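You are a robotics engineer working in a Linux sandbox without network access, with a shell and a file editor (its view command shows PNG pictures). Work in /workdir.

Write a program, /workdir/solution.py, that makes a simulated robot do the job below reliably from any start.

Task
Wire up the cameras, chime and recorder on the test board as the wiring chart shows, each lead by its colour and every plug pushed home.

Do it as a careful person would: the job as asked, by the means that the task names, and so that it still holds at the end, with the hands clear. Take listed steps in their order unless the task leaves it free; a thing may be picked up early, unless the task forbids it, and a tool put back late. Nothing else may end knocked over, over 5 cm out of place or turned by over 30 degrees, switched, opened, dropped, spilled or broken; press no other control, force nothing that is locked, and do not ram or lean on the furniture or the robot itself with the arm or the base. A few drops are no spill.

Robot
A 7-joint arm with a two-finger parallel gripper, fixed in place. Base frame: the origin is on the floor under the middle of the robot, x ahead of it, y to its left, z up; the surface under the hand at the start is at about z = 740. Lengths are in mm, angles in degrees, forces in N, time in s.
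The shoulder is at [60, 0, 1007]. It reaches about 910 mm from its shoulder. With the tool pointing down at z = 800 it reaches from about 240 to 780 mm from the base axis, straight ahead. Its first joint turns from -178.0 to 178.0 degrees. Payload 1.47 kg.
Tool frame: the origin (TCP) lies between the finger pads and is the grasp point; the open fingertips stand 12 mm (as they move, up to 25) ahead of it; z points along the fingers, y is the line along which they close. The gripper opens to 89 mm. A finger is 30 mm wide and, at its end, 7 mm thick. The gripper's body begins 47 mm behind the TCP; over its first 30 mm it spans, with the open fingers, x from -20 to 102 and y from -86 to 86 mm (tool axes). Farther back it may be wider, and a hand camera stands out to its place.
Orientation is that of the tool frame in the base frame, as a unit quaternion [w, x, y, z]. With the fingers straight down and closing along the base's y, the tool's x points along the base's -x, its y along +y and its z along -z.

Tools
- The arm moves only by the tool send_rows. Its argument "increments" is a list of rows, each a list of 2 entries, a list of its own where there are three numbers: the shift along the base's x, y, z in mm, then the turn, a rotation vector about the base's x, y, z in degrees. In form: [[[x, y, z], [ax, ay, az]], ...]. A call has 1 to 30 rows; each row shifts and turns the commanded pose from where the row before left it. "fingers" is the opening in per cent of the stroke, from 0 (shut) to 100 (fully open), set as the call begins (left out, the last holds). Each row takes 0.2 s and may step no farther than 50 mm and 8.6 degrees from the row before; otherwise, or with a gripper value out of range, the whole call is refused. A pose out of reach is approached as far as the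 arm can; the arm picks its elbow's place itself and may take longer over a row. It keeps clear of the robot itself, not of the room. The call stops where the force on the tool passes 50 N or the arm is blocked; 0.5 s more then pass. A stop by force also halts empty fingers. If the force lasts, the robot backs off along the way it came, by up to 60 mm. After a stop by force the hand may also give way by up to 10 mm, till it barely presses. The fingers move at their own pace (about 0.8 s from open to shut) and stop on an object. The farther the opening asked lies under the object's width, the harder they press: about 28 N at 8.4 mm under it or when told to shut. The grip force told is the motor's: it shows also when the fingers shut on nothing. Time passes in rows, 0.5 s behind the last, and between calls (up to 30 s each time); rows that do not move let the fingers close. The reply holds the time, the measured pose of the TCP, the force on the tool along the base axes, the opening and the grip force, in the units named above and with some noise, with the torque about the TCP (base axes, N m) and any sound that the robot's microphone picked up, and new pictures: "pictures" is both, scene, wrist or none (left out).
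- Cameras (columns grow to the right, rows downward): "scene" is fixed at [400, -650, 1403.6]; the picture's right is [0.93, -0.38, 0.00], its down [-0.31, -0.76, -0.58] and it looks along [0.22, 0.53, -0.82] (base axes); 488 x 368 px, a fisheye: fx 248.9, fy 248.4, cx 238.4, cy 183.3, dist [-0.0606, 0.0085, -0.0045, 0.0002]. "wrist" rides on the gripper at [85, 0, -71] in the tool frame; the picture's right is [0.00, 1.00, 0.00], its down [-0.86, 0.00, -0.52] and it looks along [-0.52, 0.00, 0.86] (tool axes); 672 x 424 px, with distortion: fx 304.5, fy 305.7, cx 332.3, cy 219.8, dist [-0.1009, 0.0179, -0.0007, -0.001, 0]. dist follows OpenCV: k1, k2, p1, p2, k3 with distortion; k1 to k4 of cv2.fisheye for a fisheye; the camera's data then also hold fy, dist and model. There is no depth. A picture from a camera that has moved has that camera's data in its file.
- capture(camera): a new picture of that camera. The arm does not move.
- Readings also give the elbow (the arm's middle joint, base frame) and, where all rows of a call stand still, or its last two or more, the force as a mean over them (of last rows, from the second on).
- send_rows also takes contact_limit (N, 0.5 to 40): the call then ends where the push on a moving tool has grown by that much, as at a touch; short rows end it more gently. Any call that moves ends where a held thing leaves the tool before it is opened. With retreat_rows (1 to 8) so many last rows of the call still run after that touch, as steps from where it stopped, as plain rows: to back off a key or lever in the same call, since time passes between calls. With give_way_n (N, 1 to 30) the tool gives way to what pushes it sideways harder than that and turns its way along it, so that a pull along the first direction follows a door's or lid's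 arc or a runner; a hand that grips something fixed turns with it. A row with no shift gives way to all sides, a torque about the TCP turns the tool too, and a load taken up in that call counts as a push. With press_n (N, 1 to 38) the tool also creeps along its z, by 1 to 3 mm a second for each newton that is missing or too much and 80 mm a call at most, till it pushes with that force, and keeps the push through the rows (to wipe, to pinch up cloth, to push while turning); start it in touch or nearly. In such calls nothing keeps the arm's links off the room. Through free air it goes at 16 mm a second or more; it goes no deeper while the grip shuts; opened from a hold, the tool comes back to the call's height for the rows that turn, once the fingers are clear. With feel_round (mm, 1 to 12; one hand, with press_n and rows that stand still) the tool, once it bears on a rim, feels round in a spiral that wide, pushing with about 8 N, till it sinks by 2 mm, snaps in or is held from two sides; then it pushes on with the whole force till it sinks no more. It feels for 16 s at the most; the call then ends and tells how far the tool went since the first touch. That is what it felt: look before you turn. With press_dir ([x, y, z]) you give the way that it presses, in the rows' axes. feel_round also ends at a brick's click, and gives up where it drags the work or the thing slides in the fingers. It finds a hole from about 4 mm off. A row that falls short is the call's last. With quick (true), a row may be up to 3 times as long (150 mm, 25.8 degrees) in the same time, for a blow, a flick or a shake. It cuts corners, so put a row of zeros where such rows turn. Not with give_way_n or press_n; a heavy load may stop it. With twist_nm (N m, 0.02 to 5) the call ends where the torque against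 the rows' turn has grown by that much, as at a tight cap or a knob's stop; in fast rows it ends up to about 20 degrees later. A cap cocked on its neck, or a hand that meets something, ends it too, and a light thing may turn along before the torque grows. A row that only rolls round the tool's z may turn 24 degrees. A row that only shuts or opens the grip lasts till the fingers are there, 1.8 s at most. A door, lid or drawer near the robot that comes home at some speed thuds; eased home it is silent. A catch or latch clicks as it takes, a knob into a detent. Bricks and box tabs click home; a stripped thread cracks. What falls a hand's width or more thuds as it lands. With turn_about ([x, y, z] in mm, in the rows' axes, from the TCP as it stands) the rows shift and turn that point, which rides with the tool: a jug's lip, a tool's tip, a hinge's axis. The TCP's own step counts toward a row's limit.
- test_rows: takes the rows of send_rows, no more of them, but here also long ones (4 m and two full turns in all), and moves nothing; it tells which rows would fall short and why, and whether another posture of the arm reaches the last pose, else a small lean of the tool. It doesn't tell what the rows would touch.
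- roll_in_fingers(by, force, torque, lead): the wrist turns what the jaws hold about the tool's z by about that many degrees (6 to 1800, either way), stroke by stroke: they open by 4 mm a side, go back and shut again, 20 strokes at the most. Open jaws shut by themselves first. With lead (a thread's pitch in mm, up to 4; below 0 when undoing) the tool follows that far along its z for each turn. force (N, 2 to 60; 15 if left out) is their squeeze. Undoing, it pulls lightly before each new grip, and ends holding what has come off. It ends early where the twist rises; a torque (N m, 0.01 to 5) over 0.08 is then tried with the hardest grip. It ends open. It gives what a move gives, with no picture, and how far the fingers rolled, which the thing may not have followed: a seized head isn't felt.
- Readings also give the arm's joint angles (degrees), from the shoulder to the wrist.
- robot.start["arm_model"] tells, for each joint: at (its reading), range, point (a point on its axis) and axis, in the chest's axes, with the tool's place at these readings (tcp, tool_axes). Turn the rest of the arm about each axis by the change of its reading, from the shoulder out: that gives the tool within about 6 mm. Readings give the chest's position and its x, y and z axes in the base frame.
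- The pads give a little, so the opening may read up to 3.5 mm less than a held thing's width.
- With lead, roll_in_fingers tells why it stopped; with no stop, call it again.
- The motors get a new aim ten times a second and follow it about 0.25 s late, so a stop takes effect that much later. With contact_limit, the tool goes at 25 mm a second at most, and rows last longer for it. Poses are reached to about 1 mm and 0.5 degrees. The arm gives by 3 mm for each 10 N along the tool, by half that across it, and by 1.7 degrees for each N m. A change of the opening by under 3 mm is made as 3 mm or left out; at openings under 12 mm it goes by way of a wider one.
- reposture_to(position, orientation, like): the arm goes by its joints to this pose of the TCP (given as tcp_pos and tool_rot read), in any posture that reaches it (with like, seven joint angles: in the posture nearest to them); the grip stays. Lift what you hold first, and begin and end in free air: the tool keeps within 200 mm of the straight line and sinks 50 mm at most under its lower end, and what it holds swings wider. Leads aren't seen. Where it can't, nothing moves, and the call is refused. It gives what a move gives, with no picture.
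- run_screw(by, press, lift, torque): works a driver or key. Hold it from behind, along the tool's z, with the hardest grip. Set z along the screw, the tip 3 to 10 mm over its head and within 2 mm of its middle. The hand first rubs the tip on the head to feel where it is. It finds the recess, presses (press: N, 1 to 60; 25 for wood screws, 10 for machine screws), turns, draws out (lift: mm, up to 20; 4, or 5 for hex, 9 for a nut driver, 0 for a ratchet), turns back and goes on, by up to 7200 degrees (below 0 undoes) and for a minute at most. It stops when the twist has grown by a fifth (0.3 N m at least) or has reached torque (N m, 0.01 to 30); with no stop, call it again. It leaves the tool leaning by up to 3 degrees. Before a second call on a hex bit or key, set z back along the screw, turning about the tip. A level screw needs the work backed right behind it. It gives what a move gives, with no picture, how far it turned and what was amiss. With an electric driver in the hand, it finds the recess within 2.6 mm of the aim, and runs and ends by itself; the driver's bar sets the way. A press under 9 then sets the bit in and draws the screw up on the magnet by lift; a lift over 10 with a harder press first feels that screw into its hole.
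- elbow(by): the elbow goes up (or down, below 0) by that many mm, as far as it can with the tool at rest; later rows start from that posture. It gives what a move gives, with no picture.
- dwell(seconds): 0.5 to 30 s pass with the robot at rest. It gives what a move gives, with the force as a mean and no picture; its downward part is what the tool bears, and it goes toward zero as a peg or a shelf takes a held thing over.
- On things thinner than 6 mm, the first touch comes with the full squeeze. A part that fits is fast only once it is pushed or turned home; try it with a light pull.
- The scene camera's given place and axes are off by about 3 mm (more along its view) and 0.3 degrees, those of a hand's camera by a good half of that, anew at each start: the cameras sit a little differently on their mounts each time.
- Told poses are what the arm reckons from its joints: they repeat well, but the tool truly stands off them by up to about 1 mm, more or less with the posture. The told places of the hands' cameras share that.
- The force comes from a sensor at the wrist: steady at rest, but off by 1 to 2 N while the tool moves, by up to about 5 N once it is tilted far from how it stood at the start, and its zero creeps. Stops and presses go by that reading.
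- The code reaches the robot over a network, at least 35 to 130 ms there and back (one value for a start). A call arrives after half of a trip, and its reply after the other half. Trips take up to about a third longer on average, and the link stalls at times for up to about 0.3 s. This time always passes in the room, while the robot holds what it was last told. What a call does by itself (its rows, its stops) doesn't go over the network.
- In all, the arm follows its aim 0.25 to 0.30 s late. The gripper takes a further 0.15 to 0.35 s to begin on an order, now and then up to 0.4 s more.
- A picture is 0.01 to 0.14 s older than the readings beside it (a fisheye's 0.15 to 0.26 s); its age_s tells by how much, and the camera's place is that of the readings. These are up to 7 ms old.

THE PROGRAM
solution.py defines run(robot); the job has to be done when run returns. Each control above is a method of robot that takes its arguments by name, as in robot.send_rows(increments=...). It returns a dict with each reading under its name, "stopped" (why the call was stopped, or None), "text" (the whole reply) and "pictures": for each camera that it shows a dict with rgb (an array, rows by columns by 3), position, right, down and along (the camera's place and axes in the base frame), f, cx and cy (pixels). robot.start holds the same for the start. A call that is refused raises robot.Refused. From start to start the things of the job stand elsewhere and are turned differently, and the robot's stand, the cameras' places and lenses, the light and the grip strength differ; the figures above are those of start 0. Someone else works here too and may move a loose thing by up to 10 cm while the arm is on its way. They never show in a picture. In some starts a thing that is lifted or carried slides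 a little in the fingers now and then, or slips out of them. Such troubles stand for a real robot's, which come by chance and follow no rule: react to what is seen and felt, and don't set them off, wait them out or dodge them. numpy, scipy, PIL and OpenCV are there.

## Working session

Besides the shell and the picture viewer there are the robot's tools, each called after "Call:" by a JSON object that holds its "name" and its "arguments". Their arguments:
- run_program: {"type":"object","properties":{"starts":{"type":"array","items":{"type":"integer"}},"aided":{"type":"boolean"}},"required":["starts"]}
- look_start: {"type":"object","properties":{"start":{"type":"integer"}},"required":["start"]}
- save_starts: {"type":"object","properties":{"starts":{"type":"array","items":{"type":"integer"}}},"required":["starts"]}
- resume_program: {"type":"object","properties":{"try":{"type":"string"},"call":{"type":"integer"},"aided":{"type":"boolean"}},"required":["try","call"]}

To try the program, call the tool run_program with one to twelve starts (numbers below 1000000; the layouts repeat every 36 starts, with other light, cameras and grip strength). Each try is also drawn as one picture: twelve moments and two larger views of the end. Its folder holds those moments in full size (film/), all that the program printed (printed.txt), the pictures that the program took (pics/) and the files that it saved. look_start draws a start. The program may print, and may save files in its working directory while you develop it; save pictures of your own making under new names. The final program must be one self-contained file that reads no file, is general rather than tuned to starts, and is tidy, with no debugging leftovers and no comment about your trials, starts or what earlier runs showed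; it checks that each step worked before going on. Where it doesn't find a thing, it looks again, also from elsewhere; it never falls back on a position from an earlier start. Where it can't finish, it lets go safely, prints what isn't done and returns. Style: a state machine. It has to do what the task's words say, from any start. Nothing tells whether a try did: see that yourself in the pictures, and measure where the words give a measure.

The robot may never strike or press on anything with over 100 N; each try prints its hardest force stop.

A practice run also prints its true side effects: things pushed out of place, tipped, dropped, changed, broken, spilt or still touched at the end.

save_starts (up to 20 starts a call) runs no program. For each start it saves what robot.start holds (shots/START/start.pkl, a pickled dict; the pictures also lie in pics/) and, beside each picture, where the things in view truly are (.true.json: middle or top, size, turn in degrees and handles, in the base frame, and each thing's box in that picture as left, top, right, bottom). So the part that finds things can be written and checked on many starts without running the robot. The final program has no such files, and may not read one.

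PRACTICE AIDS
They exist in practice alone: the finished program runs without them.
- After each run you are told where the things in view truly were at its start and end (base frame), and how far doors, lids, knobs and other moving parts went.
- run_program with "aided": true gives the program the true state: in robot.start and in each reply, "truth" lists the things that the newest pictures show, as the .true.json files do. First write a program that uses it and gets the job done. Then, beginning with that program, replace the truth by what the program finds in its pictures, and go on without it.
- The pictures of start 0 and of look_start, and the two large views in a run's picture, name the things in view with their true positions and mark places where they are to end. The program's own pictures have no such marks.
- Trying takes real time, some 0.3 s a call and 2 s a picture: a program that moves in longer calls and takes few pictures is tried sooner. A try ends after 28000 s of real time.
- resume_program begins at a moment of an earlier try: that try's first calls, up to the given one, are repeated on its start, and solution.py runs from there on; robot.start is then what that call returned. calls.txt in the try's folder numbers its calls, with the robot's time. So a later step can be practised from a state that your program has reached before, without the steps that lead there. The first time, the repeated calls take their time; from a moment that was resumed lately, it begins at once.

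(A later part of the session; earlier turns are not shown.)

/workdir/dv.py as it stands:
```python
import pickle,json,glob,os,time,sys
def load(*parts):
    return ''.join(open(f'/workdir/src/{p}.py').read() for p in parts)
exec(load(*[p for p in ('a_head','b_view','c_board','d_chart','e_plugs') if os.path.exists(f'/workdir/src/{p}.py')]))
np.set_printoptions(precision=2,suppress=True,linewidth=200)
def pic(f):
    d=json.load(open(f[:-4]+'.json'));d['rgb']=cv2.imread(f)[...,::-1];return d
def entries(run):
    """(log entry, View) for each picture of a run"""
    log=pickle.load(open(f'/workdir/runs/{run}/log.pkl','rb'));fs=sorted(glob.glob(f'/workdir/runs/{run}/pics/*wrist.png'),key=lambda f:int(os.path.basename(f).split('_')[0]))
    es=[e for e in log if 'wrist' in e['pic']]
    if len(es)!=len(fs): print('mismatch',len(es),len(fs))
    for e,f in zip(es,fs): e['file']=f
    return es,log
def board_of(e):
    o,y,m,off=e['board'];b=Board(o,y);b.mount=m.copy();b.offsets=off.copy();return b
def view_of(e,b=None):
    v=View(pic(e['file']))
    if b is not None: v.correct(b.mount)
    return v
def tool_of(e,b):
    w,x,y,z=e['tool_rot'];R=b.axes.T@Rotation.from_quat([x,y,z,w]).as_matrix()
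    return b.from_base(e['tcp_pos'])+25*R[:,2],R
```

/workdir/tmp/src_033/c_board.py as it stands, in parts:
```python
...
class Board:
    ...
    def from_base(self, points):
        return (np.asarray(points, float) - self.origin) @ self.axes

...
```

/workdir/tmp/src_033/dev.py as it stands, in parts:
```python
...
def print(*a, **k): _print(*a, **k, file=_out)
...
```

Call:
{"name": "run_program", "arguments": {"starts": [482,483,484,485,486,487,488,489,490,491,492,493]}}

```text
start 482: the program ran to its end; ended at 511 s after 224 calls; force stops 0; side effects: none; picture: runs/035_start482/film.png
truly, at the start (base frame, mm): black lead middle [334.0, 476.0, 750.0]; white lead middle [275.0, 421.0, 750.0]; red lead middle [476.0, 266.0, 750.0]; red usb plug middle [412.0, 363.0, 752.0], turned 43.0 degrees; red round plug middle [382.0, 336.0, 753.0], turned 43.0 degrees; blue lead middle [676.0, 112.0, 751.0]; blue network plug middle [610.0, 211.0, 754.0], turned 43.0 degrees; blue network plug middle [581.0, 183.0, 754.0], turned 43.0 degrees; yellow lead middle [617.0, 57.0, 751.0]; yellow network plug middle [552.0, 156.0, 754.0], turned 43.0 degrees; yellow network plug middle [523.0, 128.0, 754.0], turned 43.0 degrees
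truly, at the end (base frame, mm): black lead middle [408.0, 472.0, 768.0]; black usb plug middle [516.0, 435.0, 786.0], turned -46.0 degrees; black small usb plug middle [345.0, 606.0, 786.0], turned -45.0 degrees; white lead middle [379.0, 416.0, 766.0]; white usb plug middle [490.0, 461.0, 786.0], turned -45.0 degrees; white small usb plug middle [419.0, 532.0, 786.0], turned -45.0 degrees; red lead middle [549.0, 295.0, 766.0]; red usb plug middle [543.0, 408.0, 786.0], turned -40.0 degrees; red round plug middle [600.0, 352.0, 786.0], turned -46.0 degrees; blue lead middle [712.0, 189.0, 765.0]; blue network plug middle [635.0, 319.0, 786.0], turned -45.0 degrees; blue network plug middle [794.0, 162.0, 786.0], turned -46.0 degrees; yellow lead middle [679.0, 173.0, 766.0]; yellow network plug middle [667.0, 289.0, 786.0], turned -45.0 degrees; yellow network plug middle [730.0, 225.0, 786.0], turned -45.0 degrees; test board middle [529.0, 352.0, 799.0], turned -45.0 degrees
truly, parts that move: light switch rocker turns from -7 (shut) to 7 (open) degrees: 7 at the start, 7 to 7 on the way, 7 at the end
All ten plugs are home.

start 483: the program ran to its end; ended at 495 s after 222 calls; force stops 0; side effects: none; picture: runs/035_start483/film.png
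truly, at the start (base frame, mm): black lead middle [208.0, 541.0, 750.0]; black usb plug middle [143.0, 637.0, 752.0], turned 44.0 degrees; black small usb plug middle [114.0, 609.0, 752.0], turned 44.0 degrees; white lead middle [150.0, 486.0, 750.0]; white usb plug middle [85.0, 582.0, 752.0], turned 44.0 degrees; red lead middle [351.0, 332.0, 750.0]; red usb plug middle [286.0, 428.0, 752.0], turned 44.0 degrees; red round plug middle [257.0, 401.0, 753.0], turned 44.0 degrees; blue lead middle [551.0, 179.0, 751.0]; blue network plug middle [486.0, 277.0, 754.0], turned 44.0 degrees; blue network plug middle [457.0, 249.0, 754.0], turned 44.0 degrees; yellow lead middle [493.0, 124.0, 751.0]; yellow network plug middle [428.0, 222.0, 754.0], turned 44.0 degrees; yellow network plug middle [399.0, 194.0, 754.0], turned 44.0 degrees; light switch rocker middle [378.0, 802.0, 1193.0], turned to 7.0 degrees (shut -7.0, open 7.0); test board middle [383.0, 407.0, 799.0], turned -46.0 degrees
truly, at the end (base frame, mm): black lead middle [271.0, 533.0, 768.0]; black usb plug middle [383.0, 497.0, 786.0], turned -45.0 degrees; black small usb plug middle [212.0, 668.0, 786.0], turned -45.0 degrees; white lead middle [247.0, 478.0, 766.0]; white usb plug middle [357.0, 523.0, 786.0], turned -45.0 degrees; white small usb plug middle [286.0, 594.0, 786.0], turned -45.0 degrees; red lead middle [416.0, 358.0, 766.0]; red usb plug middle [410.0, 470.0, 786.0], turned -42.0 degrees; red round plug middle [467.0, 414.0, 786.0], turned -46.0 degrees; blue lead middle [580.0, 252.0, 765.0]; blue network plug middle [503.0, 382.0, 786.0], turned -44.0 degrees; blue network plug middle [661.0, 224.0, 786.0], turned -45.0 degrees; yellow lead middle [547.0, 235.0, 766.0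]; yellow network plug middle [534.0, 351.0, 786.0], turned -44.0 degrees; yellow network plug middle [598.0, 287.0, 786.0], turned -45.0 degrees; test board middle [397.0, 414.0, 799.0], turned -45.0 degrees
truly, parts that move: light switch rocker turns from -7 (shut) to 7 (open) degrees: 7 at the start, 7 to 7 on the way, 7 at the end
All ten plugs are home.

start 484: the program ran to its end; ended at 622 s after 280 calls; force stops 0; side effects: none; picture: runs/035_start484/film.png
truly, at the start (base frame, mm): black lead middle [262.0, 618.0, 750.0]; black usb plug middle [198.0, 715.0, 752.0], turned 43.0 degrees; black small usb plug middle [169.0, 688.0, 752.0], turned 43.0 degrees; white lead middle [203.0, 563.0, 750.0]; white usb plug middle [140.0, 660.0, 752.0], turned 43.0 degrees; white small usb plug middle [111.0, 633.0, 752.0], turned 43.0 degrees; red lead middle [404.0, 408.0, 750.0]; red usb plug middle [340.0, 506.0, 752.0], turned 43.0 degrees; red round plug middle [311.0, 478.0, 753.0], turned 43.0 degrees; blue lead middle [603.0, 254.0, 751.0]; blue network plug middle [538.0, 353.0, 754.0], turned 43.0 degrees; blue network plug middle [509.0, 325.0, 754.0], turned 43.0 degrees; yellow lead middle [545.0, 199.0, 751.0]; yellow network plug middle [480.0, 298.0, 754.0], turned 43.0 degrees; yellow network plug middle [451.0, 271.0, 754.0], turned 43.0 degrees
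truly, at the end (base frame, mm): black lead middle [341.0, 618.0, 766.0]; black usb plug middle [443.0, 579.0, 786.0], turned -46.0 degrees; black small usb plug middle [272.0, 749.0, 786.0], turned -44.0 degrees; white lead middle [307.0, 559.0, 766.0]; white usb plug middle [417.0, 605.0, 786.0], turned -45.0 degrees; white small usb plug middle [346.0, 675.0, 786.0], turned -45.0 degrees; red lead middle [476.0, 439.0, 766.0]; red usb plug middle [470.0, 552.0, 786.0], turned -42.0 degrees; red round plug middle [527.0, 495.0, 786.0], turned -45.0 degrees; blue lead middle [640.0, 333.0, 764.0]; blue network plug middle [562.0, 463.0, 786.0], turned -44.0 degrees; blue network plug middle [721.0, 305.0, 786.0], turned -45.0 degrees; yellow lead middle [607.0, 317.0, 767.0]; yellow network plug middle [594.0, 432.0, 786.0], turned -45.0 degrees; yellow network plug middle [658.0, 369.0, 786.0], turned -45.0 degrees; test board middle [457.0, 496.0, 799.0], turned -45.0 degrees
All ten plugs are home.

start 485: the program ran to its end; ended at 518 s after 226 calls; force stops 0; side effects: none; picture: runs/035_start485/film.png
truly, at the start (base frame, mm): black lead middle [325.0, 535.0, 750.0]; black usb plug middle [259.0, 631.0, 752.0], turned 45.0 degrees; black small usb plug middle [231.0, 603.0, 752.0], turned 45.0 degrees; white lead middle [268.0, 479.0, 750.0]; white usb plug middle [202.0, 575.0, 752.0], turned 45.0 degrees; white small usb plug middle [174.0, 547.0, 752.0], turned 45.0 degrees; red lead middle [472.0, 329.0, 750.0]; red usb plug middle [406.0, 425.0, 752.0], turned 45.0 degrees; red round plug middle [378.0, 397.0, 753.0], turned 45.0 degrees; blue lead middle [676.0, 179.0, 751.0]; blue network plug middle [608.0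, 277.0, 754.0], turned 45.0 degrees; blue network plug middle [579.0, 249.0, 754.0], turned 45.0 degrees; yellow lead middle [618.0, 123.0, 751.0]; yellow network plug middle [551.0, 221.0, 754.0], turned 45.0 degrees; yellow network plug middle [522.0, 193.0, 754.0], turned 45.0 degrees
truly, at the end (base frame, mm): black lead middle [403.0, 543.0, 768.0]; black usb plug middle [515.0, 507.0, 786.0], turned -46.0 degrees; black small usb plug middle [344.0, 678.0, 786.0], turned -45.0 degrees; white lead middle [379.0, 487.0, 766.0]; white usb plug middle [489.0, 533.0, 786.0], turned -45.0 degrees; white small usb plug middle [418.0, 604.0, 786.0], turned -45.0 degrees; red lead middle [547.0, 368.0, 767.0]; red usb plug middle [541.0, 480.0, 786.0], turned -43.0 degrees; red round plug middle [599.0, 424.0, 786.0], turned -45.0 degrees; blue lead middle [711.0, 261.0, 765.0]; blue network plug middle [634.0, 391.0, 786.0], turned -44.0 degrees; blue network plug middle [793.0, 233.0, 786.0], turned -45.0 degrees; yellow lead middle [679.0, 245.0, 766.0]; yellow network plug middle [666.0, 361.0, 786.0], turned -45.0 degrees; yellow network plug middle [729.0, 296.0, 786.0], turned -45.0 degrees; test board middle [528.0, 424.0, 799.0], turned -45.0 degrees
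All ten plugs are home.

start 486: the program ran to its end; ended at 502 s after 223 calls; force stops 0; side effects: none; picture: runs/035_start486/film.png
truly, at the start (base frame, mm): black lead middle [228.0, 599.0, 750.0]; black usb plug middle [161.0, 694.0, 752.0], turned 45.0 degrees; black small usb plug middle [133.0, 666.0, 752.0], turned 45.0 degrees; white lead middle [171.0, 543.0, 750.0]; white usb plug middle [104.0, 638.0, 752.0], turned 45.0 degrees; white small usb plug middle [76.0, 610.0, 752.0], turned 45.0 degrees; red lead middle [375.0, 393.0, 750.0]; red usb plug middle [309.0, 488.0, 752.0], turned 45.0 degrees; red round plug middle [280.0, 460.0, 753.0], turned 45.0 degrees; blue lead middle [579.0, 244.0, 751.0]; blue network plug middle [511.0, 341.0, 754.0], turned 45.0 degrees; blue network plug middle [482.0, 313.0, 754.0], turned 45.0 degrees; yellow lead middle [522.0, 187.0, 751.0]; yellow network plug middle [454.0, 284.0, 754.0], turned 45.0 degrees; yellow network plug middle [425.0, 256.0, 754.0], turned 45.0 degrees
truly, at the end (base frame, mm): black lead middle [287.0, 590.0, 768.0]; black usb plug middle [397.0, 555.0, 786.0], turned -45.0 degrees; black small usb plug middle [226.0, 725.0, 786.0], turned -44.0 degrees; white lead middle [261.0, 535.0, 766.0]; white usb plug middle [371.0, 581.0, 786.0], turned -45.0 degrees; white small usb plug middle [300.0, 651.0, 786.0], turned -45.0 degrees; red lead middle [428.0, 416.0, 767.0]; red usb plug middle [423.0, 528.0, 786.0], turned -45.0 degrees; red round plug middle [480.0, 471.0, 786.0], turned -46.0 degrees; blue lead middle [593.0, 309.0, 765.0]; blue network plug middle [516.0, 439.0, 786.0], turned -44.0 degrees; blue network plug middle [675.0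, 280.0, 786.0], turned -45.0 degrees; yellow lead middle [560.0, 292.0, 766.0]; yellow network plug middle [548.0, 408.0, 786.0], turned -45.0 degrees; yellow network plug middle [611.0, 344.0, 786.0], turned -45.0 degrees; test board middle [410.0, 471.0, 799.0], turned -45.0 degrees
All ten plugs are home.

start 487: the program ran to its end; ended at 504 s after 222 calls; force stops 0; side effects: none; picture: runs/035_start487/film.png
truly, at the start (base frame, mm): black lead middle [224.0, 572.0, 750.0]; black usb plug middle [158.0, 667.0, 752.0], turned 45.0 degrees; black small usb plug middle [130.0, 639.0, 752.0], turned 44.0 degrees; white lead middle [167.0, 516.0, 750.0]; white usb plug middle [101.0, 611.0, 752.0], turned 45.0 degrees; white small usb plug middle [73.0, 583.0, 752.0], turned 44.0 degrees; red lead middle [371.0, 365.0, 750.0]; red usb plug middle [305.0, 461.0, 752.0], turned 45.0 degrees; red round plug middle [276.0, 433.0, 753.0], turned 45.0 degrees; blue lead middle [574.0, 215.0, 751.0]; blue network plug middle [506.0, 313.0, 754.0], turned 45.0 degrees; blue network plug middle [478.0, 285.0, 754.0], turned 44.0 degrees; yellow lead middle [517.0, 159.0, 751.0]; yellow network plug middle [449.0, 257.0, 754.0], turned 45.0 degrees; yellow network plug middle [421.0, 229.0, 754.0], turned 44.0 degrees
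truly, at the end (base frame, mm): black lead middle [299.0, 577.0, 768.0]; black usb plug middle [409.0, 541.0, 786.0], turned -46.0 degrees; black small usb plug middle [239.0, 712.0, 786.0], turned -44.0 degrees; white lead middle [273.0, 522.0, 766.0]; white usb plug middle [384.0, 568.0, 786.0], turned -45.0 degrees; white small usb plug middle [313.0, 638.0, 786.0], turned -45.0 degrees; red lead middle [443.0, 401.0, 766.0]; red usb plug middle [437.0, 514.0, 786.0], turned -42.0 degrees; red round plug middle [493.0, 458.0, 786.0], turned -46.0 degrees; blue lead middle [607.0, 296.0, 765.0]; blue network plug middle [530.0, 426.0, 786.0], turned -45.0 degrees; blue network plug middle [688.0, 268.0, 786.0], turned -45.0 degrees; yellow lead middle [573.0, 279.0, 766.0]; yellow network plug middle [560.0, 394.0, 786.0], turned -45.0 degrees; yellow network plug middle [624.0, 331.0, 786.0], turned -45.0 degrees; test board middle [423.0, 458.0, 799.0], turned -45.0 degrees
All ten plugs are home.

start 488: the program ran to its end; ended at 531 s after 231 calls; force stops 0; side effects: none; picture: runs/035_start488/film.png
truly, at the start (base frame, mm): black lead middle [267.0, 408.0, 750.0]; white lead middle [209.0, 352.0, 750.0]; red lead middle [411.0, 199.0, 750.0]; blue lead middle [613.0, 48.0, 751.0]; blue network plug middle [546.0, 146.0, 754.0], turned 44.0 degrees; blue network plug middle [518.0, 118.0, 754.0], turned 44.0 degrees; yellow lead middle [555.0, -8.0, 751.0]; yellow network plug middle [489.0, 90.0, 754.0], turned 44.0 degrees; yellow network plug middle [460.0, 62.0, 754.0], turned 44.0 degrees; test board middle [443.0, 275.0, 799.0], turned -46.0 degrees
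truly, at the end (base frame, mm): black lead middle [333.0, 402.0, 768.0]; black usb plug middle [444.0, 366.0, 786.0], turned -46.0 degrees; black small usb plug middle [273.0, 537.0, 786.0], turned -45.0 degrees; white lead middle [307.0, 346.0, 766.0]; white usb plug middle [418.0, 392.0, 786.0], turned -45.0 degrees; white small usb plug middle [347.0, 463.0, 786.0], turned -45.0 degrees; red lead middle [475.0, 228.0, 767.0]; red usb plug middle [470.0, 340.0, 786.0], turned -45.0 degrees; red round plug middle [527.0, 283.0, 786.0], turned -46.0 degrees; blue lead middle [640.0, 121.0, 765.0]; blue network plug middle [563.0, 251.0, 786.0], turned -45.0 degrees; blue network plug middle [722.0, 93.0, 786.0], turned -45.0 degrees; yellow lead middle [608.0, 104.0, 766.0]; yellow network plug middle [595.0, 220.0, 786.0], turned -45.0 degrees; yellow network plug middle [658.0, 156.0, 786.0], turned -45.0 degrees; test board middle [457.0, 283.0, 799.0], turned -45.0 degrees
truly, parts that move: light switch rocker turns from -7 (shut) to 7 (open) degrees: 7 at the start, 7 to 7 on the way, 7 at the end
All ten plugs are home.

start 489: the program ran to its end; ended at 525 s after 223 calls; force stops 0; side effects: none; picture: runs/035_start489/film.png
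truly, at the start (base frame, mm): black lead middle [296.0, 510.0, 750.0]; black usb plug middle [227.0, 603.0, 752.0], turned 46.0 degrees; black small usb plug middle [199.0, 574.0, 752.0], turned 46.0 degrees; white lead middle [240.0, 452.0, 750.0]; white usb plug middle [172.0, 545.0, 752.0], turned 46.0 degrees; white small usb plug middle [144.0, 516.0, 752.0], turned 46.0 degrees; red lead middle [448.0, 307.0, 750.0]; red usb plug middle [380.0, 401.0, 752.0], turned 46.0 degrees; red round plug middle [352.0, 372.0, 753.0], turned 46.0 degrees; blue lead middle [656.0, 163.0, 751.0]; blue network plug middle [585.0, 259.0, 754.0], turned 46.0 degrees; blue network plug middle [558.0, 230.0, 754.0], turned 46.0 degrees; yellow lead middle [600.0, 106.0, 751.0]; yellow network plug middle [530.0, 201.0, 754.0], turned 46.0 degrees; yellow network plug middle [502.0, 172.0, 754.0], turned 46.0 degrees
truly, at the end (base frame, mm): black lead middle [362.0, 515.0, 769.0]; black usb plug middle [473.0, 478.0, 786.0], turned -45.0 degrees; black small usb plug middle [302.0, 649.0, 786.0], turned -45.0 degrees; white lead middle [336.0, 459.0, 766.0]; white usb plug middle [446.0, 504.0, 786.0], turned -45.0 degrees; white small usb plug middle [376.0, 575.0, 786.0], turned -45.0 degrees; red lead middle [505.0, 340.0, 767.0]; red usb plug middle [499.0, 452.0, 786.0], turned -45.0 degrees; red round plug middle [556.0, 395.0, 786.0], turned -46.0 degrees; blue lead middle [670.0, 234.0, 765.0]; blue network plug middle [592.0, 363.0, 786.0], turned -44.0 degrees; blue network plug middle [751.0, 205.0, 786.0], turned -45.0 degrees; yellow lead middle [636.0, 216.0, 767.0]; yellow network plug middle [623.0, 332.0, 786.0], turned -45.0 degrees; yellow network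 plug middle [687.0, 268.0, 786.0], turned -45.0 degrees; test board middle [486.0, 395.0, 799.0], turned -45.0 degrees
truly, parts that move: light switch rocker turns from -7 (shut) to 7 (open) degrees: 7 at the start, 7 to 7 on the way, 7 at the end
All ten plugs are home.

start 490: the program ran to its end; ended at 540 s after 232 calls; force stops 0; side effects: none; picture: runs/035_start490/film.png
truly, at the start (base frame, mm): black lead middle [300.0, 587.0, 750.0]; white lead middle [243.0, 531.0, 750.0]; red lead middle [446.0, 380.0, 750.0]; red usb plug middle [381.0, 476.0, 752.0], turned 44.0 degrees; red round plug middle [352.0, 448.0, 753.0], turned 44.0 degrees; blue lead middle [649.0, 229.0, 751.0]; blue network plug middle [582.0, 327.0, 754.0], turned 44.0 degrees; blue network plug middle [553.0, 299.0, 754.0], turned 44.0 degrees; yellow lead middle [591.0, 173.0, 751.0]; yellow network plug middle [524.0, 271.0, 754.0], turned 44.0 degrees; yellow network plug middle [496.0, 243.0, 754.0], turned 44.0 degrees; test board middle [478.0, 455.0, 799.0], turned -46.0 degrees
truly, at the end (base frame, mm): black lead middle [365.0, 582.0, 768.0]; black usb plug middle [476.0, 546.0, 786.0], turned -45.0 degrees; black small usb plug middle [305.0, 717.0, 786.0], turned -45.0 degrees; white lead middle [339.0, 526.0, 766.0]; white usb plug middle [449.0, 572.0, 786.0], turned -45.0 degrees; white small usb plug middle [379.0, 642.0, 786.0], turned -45.0 degrees; red lead middle [508.0, 406.0, 767.0]; red usb plug middle [503.0, 519.0, 786.0], turned -42.0 degrees; red round plug middle [559.0, 462.0, 786.0], turned -46.0 degrees; blue lead middle [673.0, 301.0, 765.0]; blue network plug middle [596.0, 430.0, 786.0], turned -44.0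 degrees; blue network plug middle [754.0, 272.0, 786.0], turned -45.0 degrees; yellow lead middle [639.0, 284.0, 766.0]; yellow network plug middle [627.0, 399.0, 786.0], turned -45.0 degrees; yellow network plug middle [691.0, 336.0, 786.0], turned -45.0 degrees; test board middle [489.0, 463.0, 799.0], turned -45.0 degrees
All ten plugs are home.

start 491: the program ran to its end; ended at 565 s after 232 calls; force stops 0; side effects: none; picture: runs/035_start491/film.png
truly, at the start (base frame, mm): black lead middle [189.0, 532.0, 750.0]; white lead middle [134.0, 474.0, 750.0]; red lead middle [340.0, 328.0, 750.0]; red usb plug middle [272.0, 423.0, 752.0], turned 46.0 degrees; red round plug middle [244.0, 394.0, 753.0], turned 46.0 degrees; blue lead middle [547.0, 183.0, 751.0]; blue network plug middle [477.0, 279.0, 754.0], turned 46.0 degrees; blue network plug middle [449.0, 250.0, 754.0], turned 46.0 degrees; yellow lead middle [491.0, 126.0, 751.0]; yellow network plug middle [421.0, 221.0, 754.0], turned 46.0 degrees; yellow network plug middle [393.0, 193.0, 754.0], turned 46.0 degrees
truly, at the end (base frame, mm): black lead middle [261.0, 542.0, 768.0]; black usb plug middle [374.0, 507.0, 786.0], turned -45.0 degrees; black small usb plug middle [202.0, 678.0, 786.0], turned -45.0 degrees; white lead middle [237.0, 487.0, 766.0]; white usb plug middle [347.0, 533.0, 786.0], turned -45.0 degrees; white small usb plug middle [277.0, 604.0, 786.0], turned -45.0 degrees; red lead middle [405.0, 369.0, 767.0]; red usb plug middle [400.0, 481.0, 786.0], turned -45.0 degrees; red round plug middle [457.0, 424.0, 786.0], turned -45.0 degrees; blue lead middle [570.0, 262.0, 765.0]; blue network plug middle [493.0, 391.0, 786.0],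 turned -44.0 degrees; blue network plug middle [652.0, 233.0, 786.0], turned -45.0 degrees; yellow lead middle [537.0, 245.0, 766.0]; yellow network plug middle [524.0, 360.0, 786.0], turned -45.0 degrees; yellow network plug middle [588.0, 297.0, 786.0], turned -45.0 degrees; test board middle [387.0, 424.0, 799.0], turned -45.0 degrees
truly, parts that move: light switch rocker turns from -7 (shut) to 7 (open) degrees: 7 at the start, 7 to 7 on the way, 7 at the end
All ten plugs are home.

start 492: the program ran to its end; ended at 538 s after 229 calls; force stops 0; side effects: none; picture: runs/035_start492/film.png
truly, at the start (base frame, mm): black lead middle [246.0, 436.0, 750.0]; black usb plug middle [180.0, 532.0, 752.0], turned 44.0 degrees; black small usb plug middle [152.0, 504.0, 752.0], turned 44.0 degrees; white lead middle [189.0, 380.0, 750.0]; white usb plug middle [123.0, 476.0, 752.0], turned 44.0 degrees; white small usb plug middle [94.0, 448.0, 752.0], turned 44.0 degrees; red lead middle [392.0, 229.0, 750.0]; red usb plug middle [326.0, 325.0, 752.0], turned 44.0 degrees; red round plug middle [297.0, 297.0, 753.0], turned 44.0 degrees; blue lead middle [594.0, 78.0, 751.0]; blue network plug middle [527.0, 176.0, 754.0], turned 44.0 degrees; blue network plug middle [499.0, 148.0, 754.0], turned 44.0 degrees; yellow lead middle [537.0, 23.0, 751.0]; yellow network plug middle [470.0, 120.0, 754.0], turned 44.0 degrees; yellow network plug middle [441.0, 92.0, 754.0], turned 44.0 degrees; test board middle [423.0, 304.0, 799.0], turned -46.0 degrees
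truly, at the end (base frame, mm): black lead middle [309.0, 429.0, 768.0]; black usb plug middle [417.0, 392.0, 786.0], turned -46.0 degrees; black small usb plug middle [247.0, 563.0, 786.0], turned -45.0 degrees; white lead middle [282.0, 372.0, 766.0]; white usb plug middle [392.0, 418.0, 786.0], turned -45.0 degrees; white small usb plug middle [321.0, 489.0, 786.0], turned -45.0 degrees; red lead middle [450.0, 254.0, 767.0]; red usb plug middle [444.0, 366.0, 786.0], turned -45.0 degrees; red round plug middle [502.0, 309.0, 786.0], turned -46.0 degrees; blue lead middle [615.0, 147.0, 765.0]; blue network plug middle [538.0, 276.0, 786.0], turned -45.0 degrees; blue network plug middle [696.0, 118.0, 786.0], turned -45.0 degrees; yellow lead middle [581.0, 130.0, 766.0]; yellow network plug middle [569.0, 245.0, 786.0], turned -45.0 degrees; yellow network plug middle [632.0, 182.0, 786.0], turned -45.0 degrees; test board middle [431.0, 309.0, 799.0], turned -45.0 degrees
truly, parts that move: light switch rocker turns from -7 (shut) to 7 (open) degrees: 7 at the start, 7 to 7 on the way, 7 at the end
All ten plugs are home.

start 493: the program ran to its end; ended at 523 s after 230 calls; force stops 0; side effects: none; picture: runs/035_start493/film.png
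truly, at the start (base frame, mm): black lead middle [223.0, 523.0, 750.0]; black usb plug middle [154.0, 617.0, 752.0], turned 46.0 degrees; black small usb plug middle [127.0, 588.0, 752.0], turned 46.0 degrees; white lead middle [167.0, 466.0, 750.0]; white usb plug middle [99.0, 560.0, 752.0], turned 46.0 degrees; white small usb plug middle [71.0, 531.0, 752.0], turned 46.0 degrees; red lead middle [374.0, 320.0, 750.0]; red usb plug middle [306.0, 414.0, 752.0], turned 46.0 degrees; red round plug middle [278.0, 386.0, 753.0], turned 46.0 degrees; blue lead middle [581.0, 175.0, 751.0]; blue network plug middle [511.0, 271.0, 754.0], turned 46.0 degrees; blue network plug middle [483.0, 242.0, 754.0], turned 46.0 degrees; yellow lead middle [525.0, 118.0, 751.0]; yellow network plug middle [456.0, 214.0, 754.0], turned 46.0 degrees; yellow network plug middle [428.0, 185.0, 754.0], turned 46.0 degrees; test board middle [404.0, 396.0, 799.0], turned -44.0 degrees
truly, at the end (base frame, mm): black lead middle [283.0, 522.0, 768.0]; black usb plug middle [394.0, 486.0, 786.0], turned -45.0 degrees; black small usb plug middle [223.0, 657.0, 786.0], turned -45.0 degrees; white lead middle [258.0, 466.0, 766.0]; white usb plug middle [369.0, 512.0, 786.0], turned -45.0 degrees; white small usb plug middle [297.0, 583.0, 786.0], turned -45.0 degrees; red lead middle [426.0, 347.0, 766.0]; red usb plug middle [421.0, 459.0, 786.0], turned -44.0 degrees; red round plug middle [478.0, 403.0, 786.0], turned -46.0 degrees; blue lead middle [592.0, 242.0, 765.0]; blue network plug middle [514.0, 371.0, 786.0], turned -45.0 degrees; blue network plug middle [673.0, 212.0, 786.0], turned -45.0 degrees; yellow lead middle [558.0, 224.0, 766.0]; yellow network plug middle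 [545.0, 340.0, 786.0], turned -45.0 degrees; yellow network plug middle [609.0, 276.0, 786.0], turned -45.0 degrees; test board middle [408.0, 403.0, 799.0], turned -45.0 degrees
All ten plugs are home.
```

```bash
cd /workdir; cat tr.py; python tr.py 028_start302 'red usb plug' | tail -25; python tr.py 028_start418 'red usb plug' | tail -12
```

```text
"""tr.py RUN 'name' : truth of a plug along a run"""
import sys
from dv import *
log=pickle.load(open(f'runs/{sys.argv[1]}/log.pkl','rb'));last=None
for e in log:
    if e['pic'] and 'board' in e and e['n']>31:
        b=board_of(e);r=[(b.from_base(t['centre']).round(0).tolist(),round(t['yaw']-b.yaw),t.get('tilt')) for t in e.get('truth') or [] if sys.argv[2] in t['name']]
        if r and r!=last: print(e['n'],e['tag'][0],e['lead'],r);last=r
34 survey:794 (None, None) [([-81.0, -116.0, 4.0], 90, 90)]
36 sweep:833 (None, None) [([-82.0, -117.0, 4.0], 90, 90)]
57 check:1040 ('black', 3) [([-82.0, -117.0, 5.0], 89, 91)]
90 check:1040 ('red', 4) [([-30.0, -13.0, 38.0], 0, 89)]
106 check:1040 ('red', 5) [([-29.0, -13.0, 38.0], 1, 90)]
122 check:1040 ('white', 2) [([-29.0, -13.0, 38.0], 2, 90)]
141 check:1040 ('white', 1) [([-29.0, -13.0, 38.0], 3, 90)]
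191 check:1040 ('yellow', 7) [([-29.0, -13.0, 38.0], 3, 91)]
216 inspect:1092 ('yellow', 8) [([-29.0, -13.0, 38.0], 4, 91)]
33 survey:794 (None, None) [([-81.0, -116.0, 4.0], 90, 90)]
36 sweep:833 (None, None) [([-81.0, -117.0, 4.0], 90, 90)]
58 check:1040 ('black', 3) [([-81.0, -117.0, 5.0], 89, 91)]
95 check:1040 ('red', 4) [([-30.0, -13.0, 38.0], 1, 90)]
111 check:1040 ('red', 5) [([-30.0, -13.0, 38.0], 2, 90)]
145 check:1040 ('white', 1) [([-30.0, -13.0, 38.0], 3, 90)]
161 check:1040 ('blue', 6) [([-30.0, -13.0, 38.0], 3, 91)]
179 check:1040 ('blue', 9) [([-29.0, -12.0, 38.0], 4, 91)]
196 check:1040 ('yellow', 7) [([-28.0, -13.0, 38.0], 4, 91)]
220 check:1040 ('yellow', 8) [([-28.0, -13.0, 38.0], 5, 91)]
```

View /workdir/runs/035_start482/film.png

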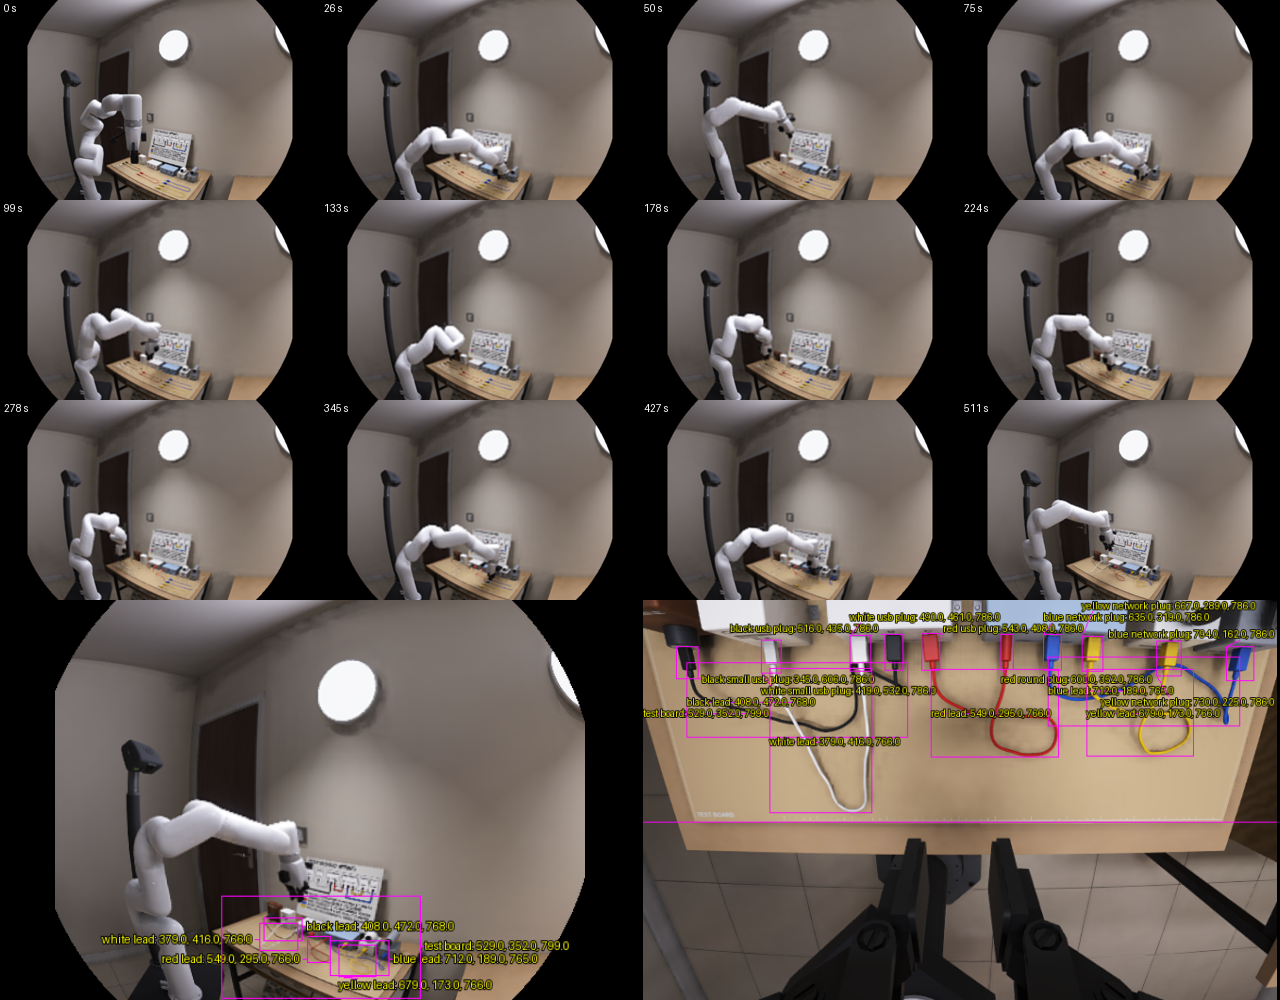

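```bash
cd /workdir && cat > t50.py <<'E'
import sys,glob
from dv import *
for run in sorted(sum((glob.glob('runs/'+g) for g in sys.argv[1:]),[])):
    try: log=pickle.load(open(f'{run}/log.pkl','rb'))
    except Exception: continue
    tr=[]
    for e in log:
        if e['pic'] and 'board' in e and e['n']>31:
            b=board_of(e)
            for t in e.get('truth') or []:
                if t['name']=='red usb plug':
                    c=b.from_base(t['centre'])
                    if c[2]>30 and c[1]>-20: tr.append((round(e['time']),round(float(t['yaw']-b.yaw),1),c.round(1).tolist()))
    snaps=[(e['n'],e['kw'].get('press_n')) for e in log if e.get('lead')==('red',4) and 'snap' in e['text']]
    lead=[t for e in log[-8:] for t in e.get('truth') or [] if t['name']=='red lead']
    b=board_of(log[-1])
    if tr: print(run[5:],snaps,tr[0],tr[-1],[x[1] for x in tr], lead and b.from_base(lead[-1]['centre']).round().tolist())
E
python t50.py '028_*' '021_*' | cut -c1-230
```

```text
021_start0 [(80, 20)] (230, 0.0, [-30.5, -12.5, 36.9]) (522, 2.0, [-29.8, -11.8, 37.9]) [0.0, 0.0, 0.0, 1.0, 1.0, 1.0, 1.0, 1.0, 1.0, 1.0, 1.0, 2.0, 2.0] [53.0, -89.0, 18.0]
021_start10 [(81, 16)] (235, 0.0, [-30.1, -12.8, 38.1]) (554, 2.0, [-29.4, -12.1, 38.1]) [0.0, 0.0, 1.0, 1.0, 1.0, 1.0, 1.0, 1.0, 1.0, 1.0, 2.0, 2.0, 2.0, 2.0, 2.0, 2.0, 2.0, 2.0, 2.0, 2.0, 2.0, 2.0, 2.0, 2.0, 2.0, 2.0, 2.0, 2.0, 
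021_start16 [(95, 20)] (240, -0.0, [-29.3, -11.3, 38.9]) (530, -0.0, [-29.3, -11.3, 38.9]) [-0.0, -0.0, -0.0, -0.0, -0.0, -0.0, -0.0, -0.0, -0.0, -0.0, -0.0, -0.0, -0.0] [54.0, -88.0, 20.0]
021_start17 [(80, 20)] (234, -0.0, [-29.3, -12.2, 38.0]) (516, -0.0, [-29.3, -12.2, 38.0]) [-0.0, -0.0, -0.0, -0.0, -0.0, -0.0, -0.0, -0.0, -0.0, -0.0, -0.0, -0.0, -0.0, -0.0, -0.0, -0.0, -0.0, -0.0, -0.0, -0.0, -0.0, -0.0, -0.0, 
021_start2 [(90, 20)] (247, -0.0, [-28.9, -12.0, 37.6]) (532, -0.0, [-28.9, -12.0, 37.6]) [-0.0, -0.0, -0.0, -0.0, -0.0, -0.0, -0.0, -0.0, -0.0, -0.0, -0.0, -0.0, -0.0, -0.0, -0.0, -0.0, -0.0, -0.0, -0.0, -0.0, -0.0, -0.0, -0.0, -
021_start22 [(91, 23)] (250, -0.0, [-30.1, -12.3, 36.6]) (520, 2.0, [-28.6, -12.3, 37.6]) [-0.0, -0.0, -0.0, -0.0, 1.0, 1.0, 1.0, 1.0, 1.0, 2.0, 2.0, 2.0, 2.0, 2.0, 2.0, 2.0, 2.0, 2.0, 2.0, 2.0, 2.0, 2.0, 2.0, 2.0, 2.0, 2.0, 2.0, 
021_start24 [(79, 16)] (234, 0.0, [-29.9, -11.9, 38.1]) (509, 0.0, [-29.9, -11.9, 38.1]) [0.0, 0.0, 0.0, 0.0, 0.0, 0.0, 0.0, 0.0, 0.0, 0.0, 0.0, 0.0, 0.0, 0.0, 0.0, 0.0, 0.0, 0.0, 0.0, 0.0, 0.0, 0.0, 0.0, 0.0, 0.0, 0.0, 0.0, 0.0, 
021_start25 [(79, 16)] (227, 0.0, [-29.8, -11.8, 38.0]) (522, 1.0, [-29.8, -11.8, 38.0]) [0.0, 0.0, 1.0, 1.0, 1.0, 1.0, 1.0, 1.0, 1.0, 1.0, 1.0, 1.0, 1.0, 1.0, 1.0, 1.0, 1.0, 1.0, 1.0, 1.0, 1.0, 1.0, 1.0, 1.0, 1.0, 1.0, 1.0, 1.0, 
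021_start3 [(85, 16)] (242, 1.0, [-29.9, -12.6, 37.2]) (532, 3.0, [-29.9, -12.6, 37.2]) [1.0, 1.0, 2.0, 2.0, 2.0, 3.0, 3.0, 3.0, 3.0, 3.0, 3.0, 3.0, 3.0] [54.0, -88.0, 17.0]
021_start32 [(87, 16)] (232, -0.0, [-28.8, -12.7, 37.1]) (510, -0.0, [-28.8, -12.7, 37.1]) [-0.0, -0.0, -0.0, -0.0, -0.0, -0.0, -0.0, -0.0, -0.0, -0.0, -0.0, -0.0, -0.0] [54.0, -88.0, 18.0]
021_start35 [(82, 20)] (234, -0.1, [-29.3, -12.0, 37.5]) (506, -0.1, [-29.3, -12.0, 37.5]) [-0.1, -0.1, -0.1, -0.1, -0.1, -0.1, -0.1, -0.1, -0.1, -0.1, -0.1, -0.1, -0.1, -0.1, -0.1, -0.1, -0.1, -0.1, -0.1, -0.1, -0.1, -0.1, -0.1, 
021_start4 [(83, 20)] (242, -0.1, [-30.1, -11.4, 38.5]) (525, -0.1, [-30.1, -11.4, 38.5]) [-0.1, -0.1, -0.1, -0.1, -0.1, -0.1, -0.1, -0.1, -0.1, -0.1, -0.1, -0.1, -0.1, -0.1, -0.1, -0.1, -0.1, -0.1, -0.1, -0.1, -0.1, -0.1, -0.1, -
028_start24 [(88, 16)] (241, 0.1, [-30.4, -11.7, 38.1]) (527, 0.1, [-30.4, -11.7, 38.1]) [0.1, 0.1, 0.1, 0.1, 0.1, 0.1, 0.1, 0.1, 0.1, 0.1, 0.1, 0.1, 0.1, 0.1, 0.1, 0.1, 0.1, 0.1, 0.1, 0.1, 0.1, 0.1, 0.1, 0.1, 0.1, 0.1, 0.1, 0.1] 
028_start25 [(88, 16)] (237, 0.1, [-30.3, -11.8, 38.0]) (512, 0.1, [-30.3, -11.8, 38.0]) [0.1, 0.1, 0.1, 0.1, 0.1, 0.1, 0.1, 0.1, 0.1, 0.1, 0.1, 0.1, 0.1, 0.1, 0.1, 0.1, 0.1, 0.1, 0.1, 0.1, 0.1, 0.1, 0.1, 0.1, 0.1, 0.1, 0.1, 0.1] 
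028_start302 [(85, 16)] (236, 0.0, [-30.0, -12.6, 38.0]) (501, 4.0, [-29.3, -13.3, 38.0]) [0.0, 0.0, 1.0, 2.0, 2.0, 3.0, 3.0, 3.0, 3.0, 3.0, 3.0, 4.0, 4.0] [55.0, -88.0, 18.0]
028_start304 [(98, 20)] (244, 0.0, [-30.5, -12.2, 38.1]) (536, 0.0, [-30.5, -12.2, 38.1]) [0.0, 0.0, 0.0, 0.0, 0.0, 0.0, 0.0, 0.0, 0.0, 0.0, 0.0, 0.0, 0.0] [52.0, -88.0, 19.0]
028_start305 [(86, 20)] (239, 0.0, [-29.5, -12.7, 38.1]) (511, 0.0, [-29.5, -12.7, 38.1]) [0.0, 0.0, 0.0, 0.0, 0.0, 0.0, 0.0, 0.0, 0.0, 0.0, 0.0, 0.0, 0.0] [53.0, -88.0, 19.0]
028_start35 [(94, 20)] (254, 0.0, [-29.8, -12.4, 37.5]) (525, 0.0, [-29.8, -12.4, 37.5]) [0.0, 0.0, 0.0, 0.0, 0.0, 0.0, 0.0, 0.0, 0.0, 0.0, 0.0, 0.0, 0.0, 0.0, 0.0, 0.0, 0.0, 0.0, 0.0, 0.0, 0.0, 0.0, 0.0, 0.0, 0.0, 0.0, 0.0, 0.0] 
028_start403 [(93, 16)] (250, -0.0, [-29.2, -12.2, 38.3]) (532, 2.0, [-28.5, -12.9, 38.3]) [-0.0, -0.0, 1.0, 1.0, 2.0, 2.0, 2.0, 2.0, 2.0, 2.0, 2.0, 2.0, 2.0, 2.0, 2.0, 2.0, 2.0, 2.0, 2.0, 2.0, 2.0, 2.0, 2.0, 2.0, 2.0, 2.0, 2.0, 2
028_start408 [(89, 16)] (245, 0.0, [-29.1, -12.0, 38.1]) (622, 0.0, [-29.1, -12.0, 38.1]) [0.0, 0.0, 0.0, 0.0, 0.0, 0.0, 0.0, 0.0, 0.0, 0.0, 0.0, 0.0, 0.0, 0.0, 0.0, 0.0, 0.0, 0.0, 0.0, 0.0, 0.0, 0.0, 0.0, 0.0, 0.0, 0.0, 0.0, 0.0,
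028_start416 [(89, 16)] (236, -0.0, [-29.7, -12.6, 37.7]) (506, -0.0, [-29.7, -12.6, 37.7]) [-0.0, -0.0, -0.0, -0.0, -0.0, -0.0, -0.0, -0.0, -0.0, -0.0, -0.0, -0.0, -0.0] [53.0, -88.0, 19.0]
028_start418 [(90, 16)] (235, 1.0, [-29.9, -12.9, 38.0]) (515, 5.0, [-28.4, -12.9, 38.0]) [1.0, 1.0, 2.0, 2.0, 2.0, 2.0, 2.0, 3.0, 3.0, 3.0, 3.0, 3.0, 4.0, 4.0, 4.0, 4.0, 4.0, 4.0, 4.0, 4.0, 4.0, 4.0, 4.0, 5.0, 5.0, 5.0, 5.0, 5.0]
028_start422 [(86, 20)] (238, 0.0, [-29.3, -11.9, 38.0]) (521, 0.0, [-29.3, -11.9, 38.0]) [0.0, 0.0, 0.0, 0.0, 0.0, 0.0, 0.0, 0.0, 0.0, 0.0, 0.0, 0.0, 0.0] [54.0, -88.0, 19.0]
028_start423 [(90, 16)] (249, 0.0, [-29.8, -12.2, 37.7]) (526, 1.0, [-29.8, -12.2, 37.7]) [0.0, 0.0, 1.0, 1.0, 1.0, 1.0, 1.0, 1.0, 1.0, 1.0, 1.0, 1.0, 1.0, 1.0, 1.0, 1.0, 1.0, 1.0, 1.0, 1.0, 1.0, 1.0, 1.0, 1.0, 1.0, 1.0, 1.0, 1.0]
```

```bash
cd /workdir && cat mkx.sh; cat src/xr.py; tail -5 runs/028_start418/calls.txt; tail -12 runs/028_start418/dev.txt | cut -c1-200; grep -n "snap" runs/028_start418/dev.txt | cut -c1-220 | head -12; cat dv.py | head -30
```

```text
cd /workdir; sh build.sh src/a_head.py src/b_view.py src/c_board.py src/d_chart.py src/e_plugs.py src/f_arm.py src/g_job.py src/dev.py src/xr.py $1

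# ---- resume experiments
def resumed(robot, run, n):
    log = pickle.load(open(f'/workdir/runs/{run}/log.pkl', 'rb')); e = [x for x in log if x['n'] == n][0]
    spy = Spy(robot); job = Job(spy); spy.job = job; b = job.board
    b.origin, b.yaw, b.mount, b.offsets = e['board']; job.colour, job.socket = e['lead']
    def show(label, name='network'):
        r = spy.capture(camera='wrist'); a = job.arm
        near = [t for t in r.get('truth') or [] if name in t['name'] and abs(b.from_base(t['centre'])[0] - a.tip[0]) < 10]
        _print(label, 'F', a.tip.round(1), a.angles.round(1), 'f', (b.axes.T @ a.reply['wrist_force']).round(), 'tq', (b.axes.T @ a.reply['wrist_torque']).round(2), a.heard, [(b.from_base(t['centre']).round(1).tolist(), round(t['yaw'] - b.yaw), t['tilt'], t['foot_top_z']) for t in near])
    return spy, job, show
222 509.1 s send_rows
223 511.9 s send_rows
224 515.1 s send_rows
225 516.9 s send_rows
226 519.4 s send_rows
#220 t505 check:1040 F[232.1, -84.0, 76.7] A[90.0, 12.0, 0.2] w28.1 f[0, 0, 0] j[20, 32, 5, 97, 2, 40, -22] PIC
== check -> SEARCH yellow s8 gap=-0.1 plug=('network', [127.6, -211.7], np.float64(188.1), np.float64(0.92)) tilt=12 cpu0.4
== search -> INSPECT yellow s8 gap=-0.1 plug=('network', [127.6, -211.7], np.float64(188.1), np.float64(0.92)) tilt=12 cpu0.0
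#221 t506 inspect:1092 F[277.3, -84.5, 77.1] A[90.0, 12.0, 0.4] w28.1 f[0, 0, 0] j[17, 35, 5, 91, 3, 43, -26] PIC
#222 t509 inspect:1092 F[119.1, -84.7, 76.5] A[90.1, 12.1, -0.0] w28.1 f[0, 0, 1] j[30, 27, 6, 105, -1, 36, -9] PIC
#223 t512 inspect:1092 F[-50.5, -84.5, 76.3] A[90.1, 12.1, -0.0] w28.1 f[0, 0, 0] j[46, 26, 7, 106, -8, 36, 12] PIC
#224 t515 inspect:1092 F[-255.2, -85.6, 75.8] A[90.1, 12.1, -0.0] w28.1 f[0, 0, 0] j[66, 37, 7, 88, -14, 45, 35] PIC
== inspect -> FINISH yellow s8 gap=-0.1 plug=('network', [127.6, -211.7], np.float64(188.1), np.float64(0.92)) tilt=12 cpu4.0
#225 t517 let_go:718 F[-254.8, -85.5, 76.5] A[90.1, 12.1, -0.0] w28.1 f[0, 0, 0] j[66, 37, 7, 88, -14, 45, 34]
#226 t519 go_to_rest:722 F[-1.2, -139.7, 261.4] A[90.2, 12.0, 0.1] w28.1 f[0, 0, 0] j[44, 4, 4, 105, -1, 59, 3]
== finish -> DONE yellow s8 gap=-0.1 plug=('network', [127.6, -211.7], np.float64(188.1), np.float64(0.92)) tilt=12 cpu0.0
All ten plugs are home.
60:#53 t161 press:578 F[-67.2, -17.4, 34.8] A[90.2, 2.0, -0.1] w16.0 f[2, -23, 6] j[43, 52, 16, 68, -15, 60, 15] heard: snap
81:#74 t195 press:578 F[-309.2, -17.5, 36.8] A[90.1, 8.5, -0.3] w12.9 f[5, -22, 6] j[69, 70, 12, 36, -17, 68, 32] heard: snap
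101:#90 t228 press:578 F[-29.7, -20.0, 34.3] A[90.4, 3.1, -0.3] w16.0 f[0, -8, 3] j[40, 49, 14, 74, -14, 56, 11] heard: snap
121:#106 t261 press:578 F[51.0, -17.9, 32.9] A[89.9, 3.0, 0.1] w10.9 f[0, -8, 2] j[33, 49, 14, 74, -12, 56, 4] heard: snap
141:#122 t292 press:578 F[-104.1, -19.3, 34.4] A[90.0, 2.9, -0.1] w16.0 f[1, -8, 2] j[48, 52, 13, 69, -13, 58, 17] heard: snap
165:#140 t329 press:578 F[-204.1, -17.4, 35.1] A[90.0, 4.5, -0.1] w12.9 f[4, -21, 5] j[57, 58, 13, 58, -14, 62, 25] heard: snap
185:#156 t363 press:578 F[99.3, -18.3, 32.9] A[90.3, 2.8, -0.2] w14.0 f[0, -8, 2] j[31, 50, 12, 72, -11, 57, -1] heard: snap
209:#174 t398 press:578 F[323.4, -15.8, 35.6] A[89.9, 11.4, 0.3] w14.0 f[-4, -21, 6] j[14, 58, 11, 59, -5, 54, -24] heard: snap
230:#191 t432 press:578 F[143.1, -17.2, 32.8] A[89.9, 2.7, 0.1] w14.0 f[0, -19, 6] j[27, 52, 12, 68, -11, 58, -5] heard: snap
261:#215 t496 press:578 F[233.2, -17.3, 35.2] A[90.2, 11.7, 0.4] w14.0 f[-3, -22, 6] j[24, 48, 4, 76, 1, 45, -20] heard: snap
import pickle,json,glob,os,time,sys
def load(*parts):
    return ''.join(open(f'/workdir/src/{p}.py').read() for p in parts)
exec(load(*[p for p in ('a_head','b_view','c_board','d_chart','e_plugs') if os.path.exists(f'/workdir/src/{p}.py')]))
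np.set_printoptions(precision=2,suppress=True,linewidth=200)
def pic(f):
    d=json.load(open(f[:-4]+'.json'));d['rgb']=cv2.imread(f)[...,::-1];return d
def entries(run):
    """(log entry, View) for each picture of a run"""
    log=pickle.load(open(f'/workdir/runs/{run}/log.pkl','rb'));fs=sorted(glob.glob(f'/workdir/runs/{run}/pics/*wrist.png'),key=lambda f:int(os.path.basename(f).split('_')[0]))
    es=[e for e in log if 'wrist' in e['pic']]
    if len(es)!=len(fs): print('mismatch',len(es),len(fs))
    for e,f in zip(es,fs): e['file']=f
    return es,log
def board_of(e):
    o,y,m,off=e['board'];b=Board(o,y);b.mount=m.copy();b.offsets=off.copy();return b
def view_of(e,b=None):
    v=View(pic(e['file']))
    if b is not None: v.correct(b.mount)
    return v
def tool_of(e,b):
    w,x,y,z=e['tool_rot'];R=b.axes.T@Rotation.from_quat([x,y,z,w]).as_matrix()
    return b.from_base(e['tcp_pos'])+25*R[:,2],R
```

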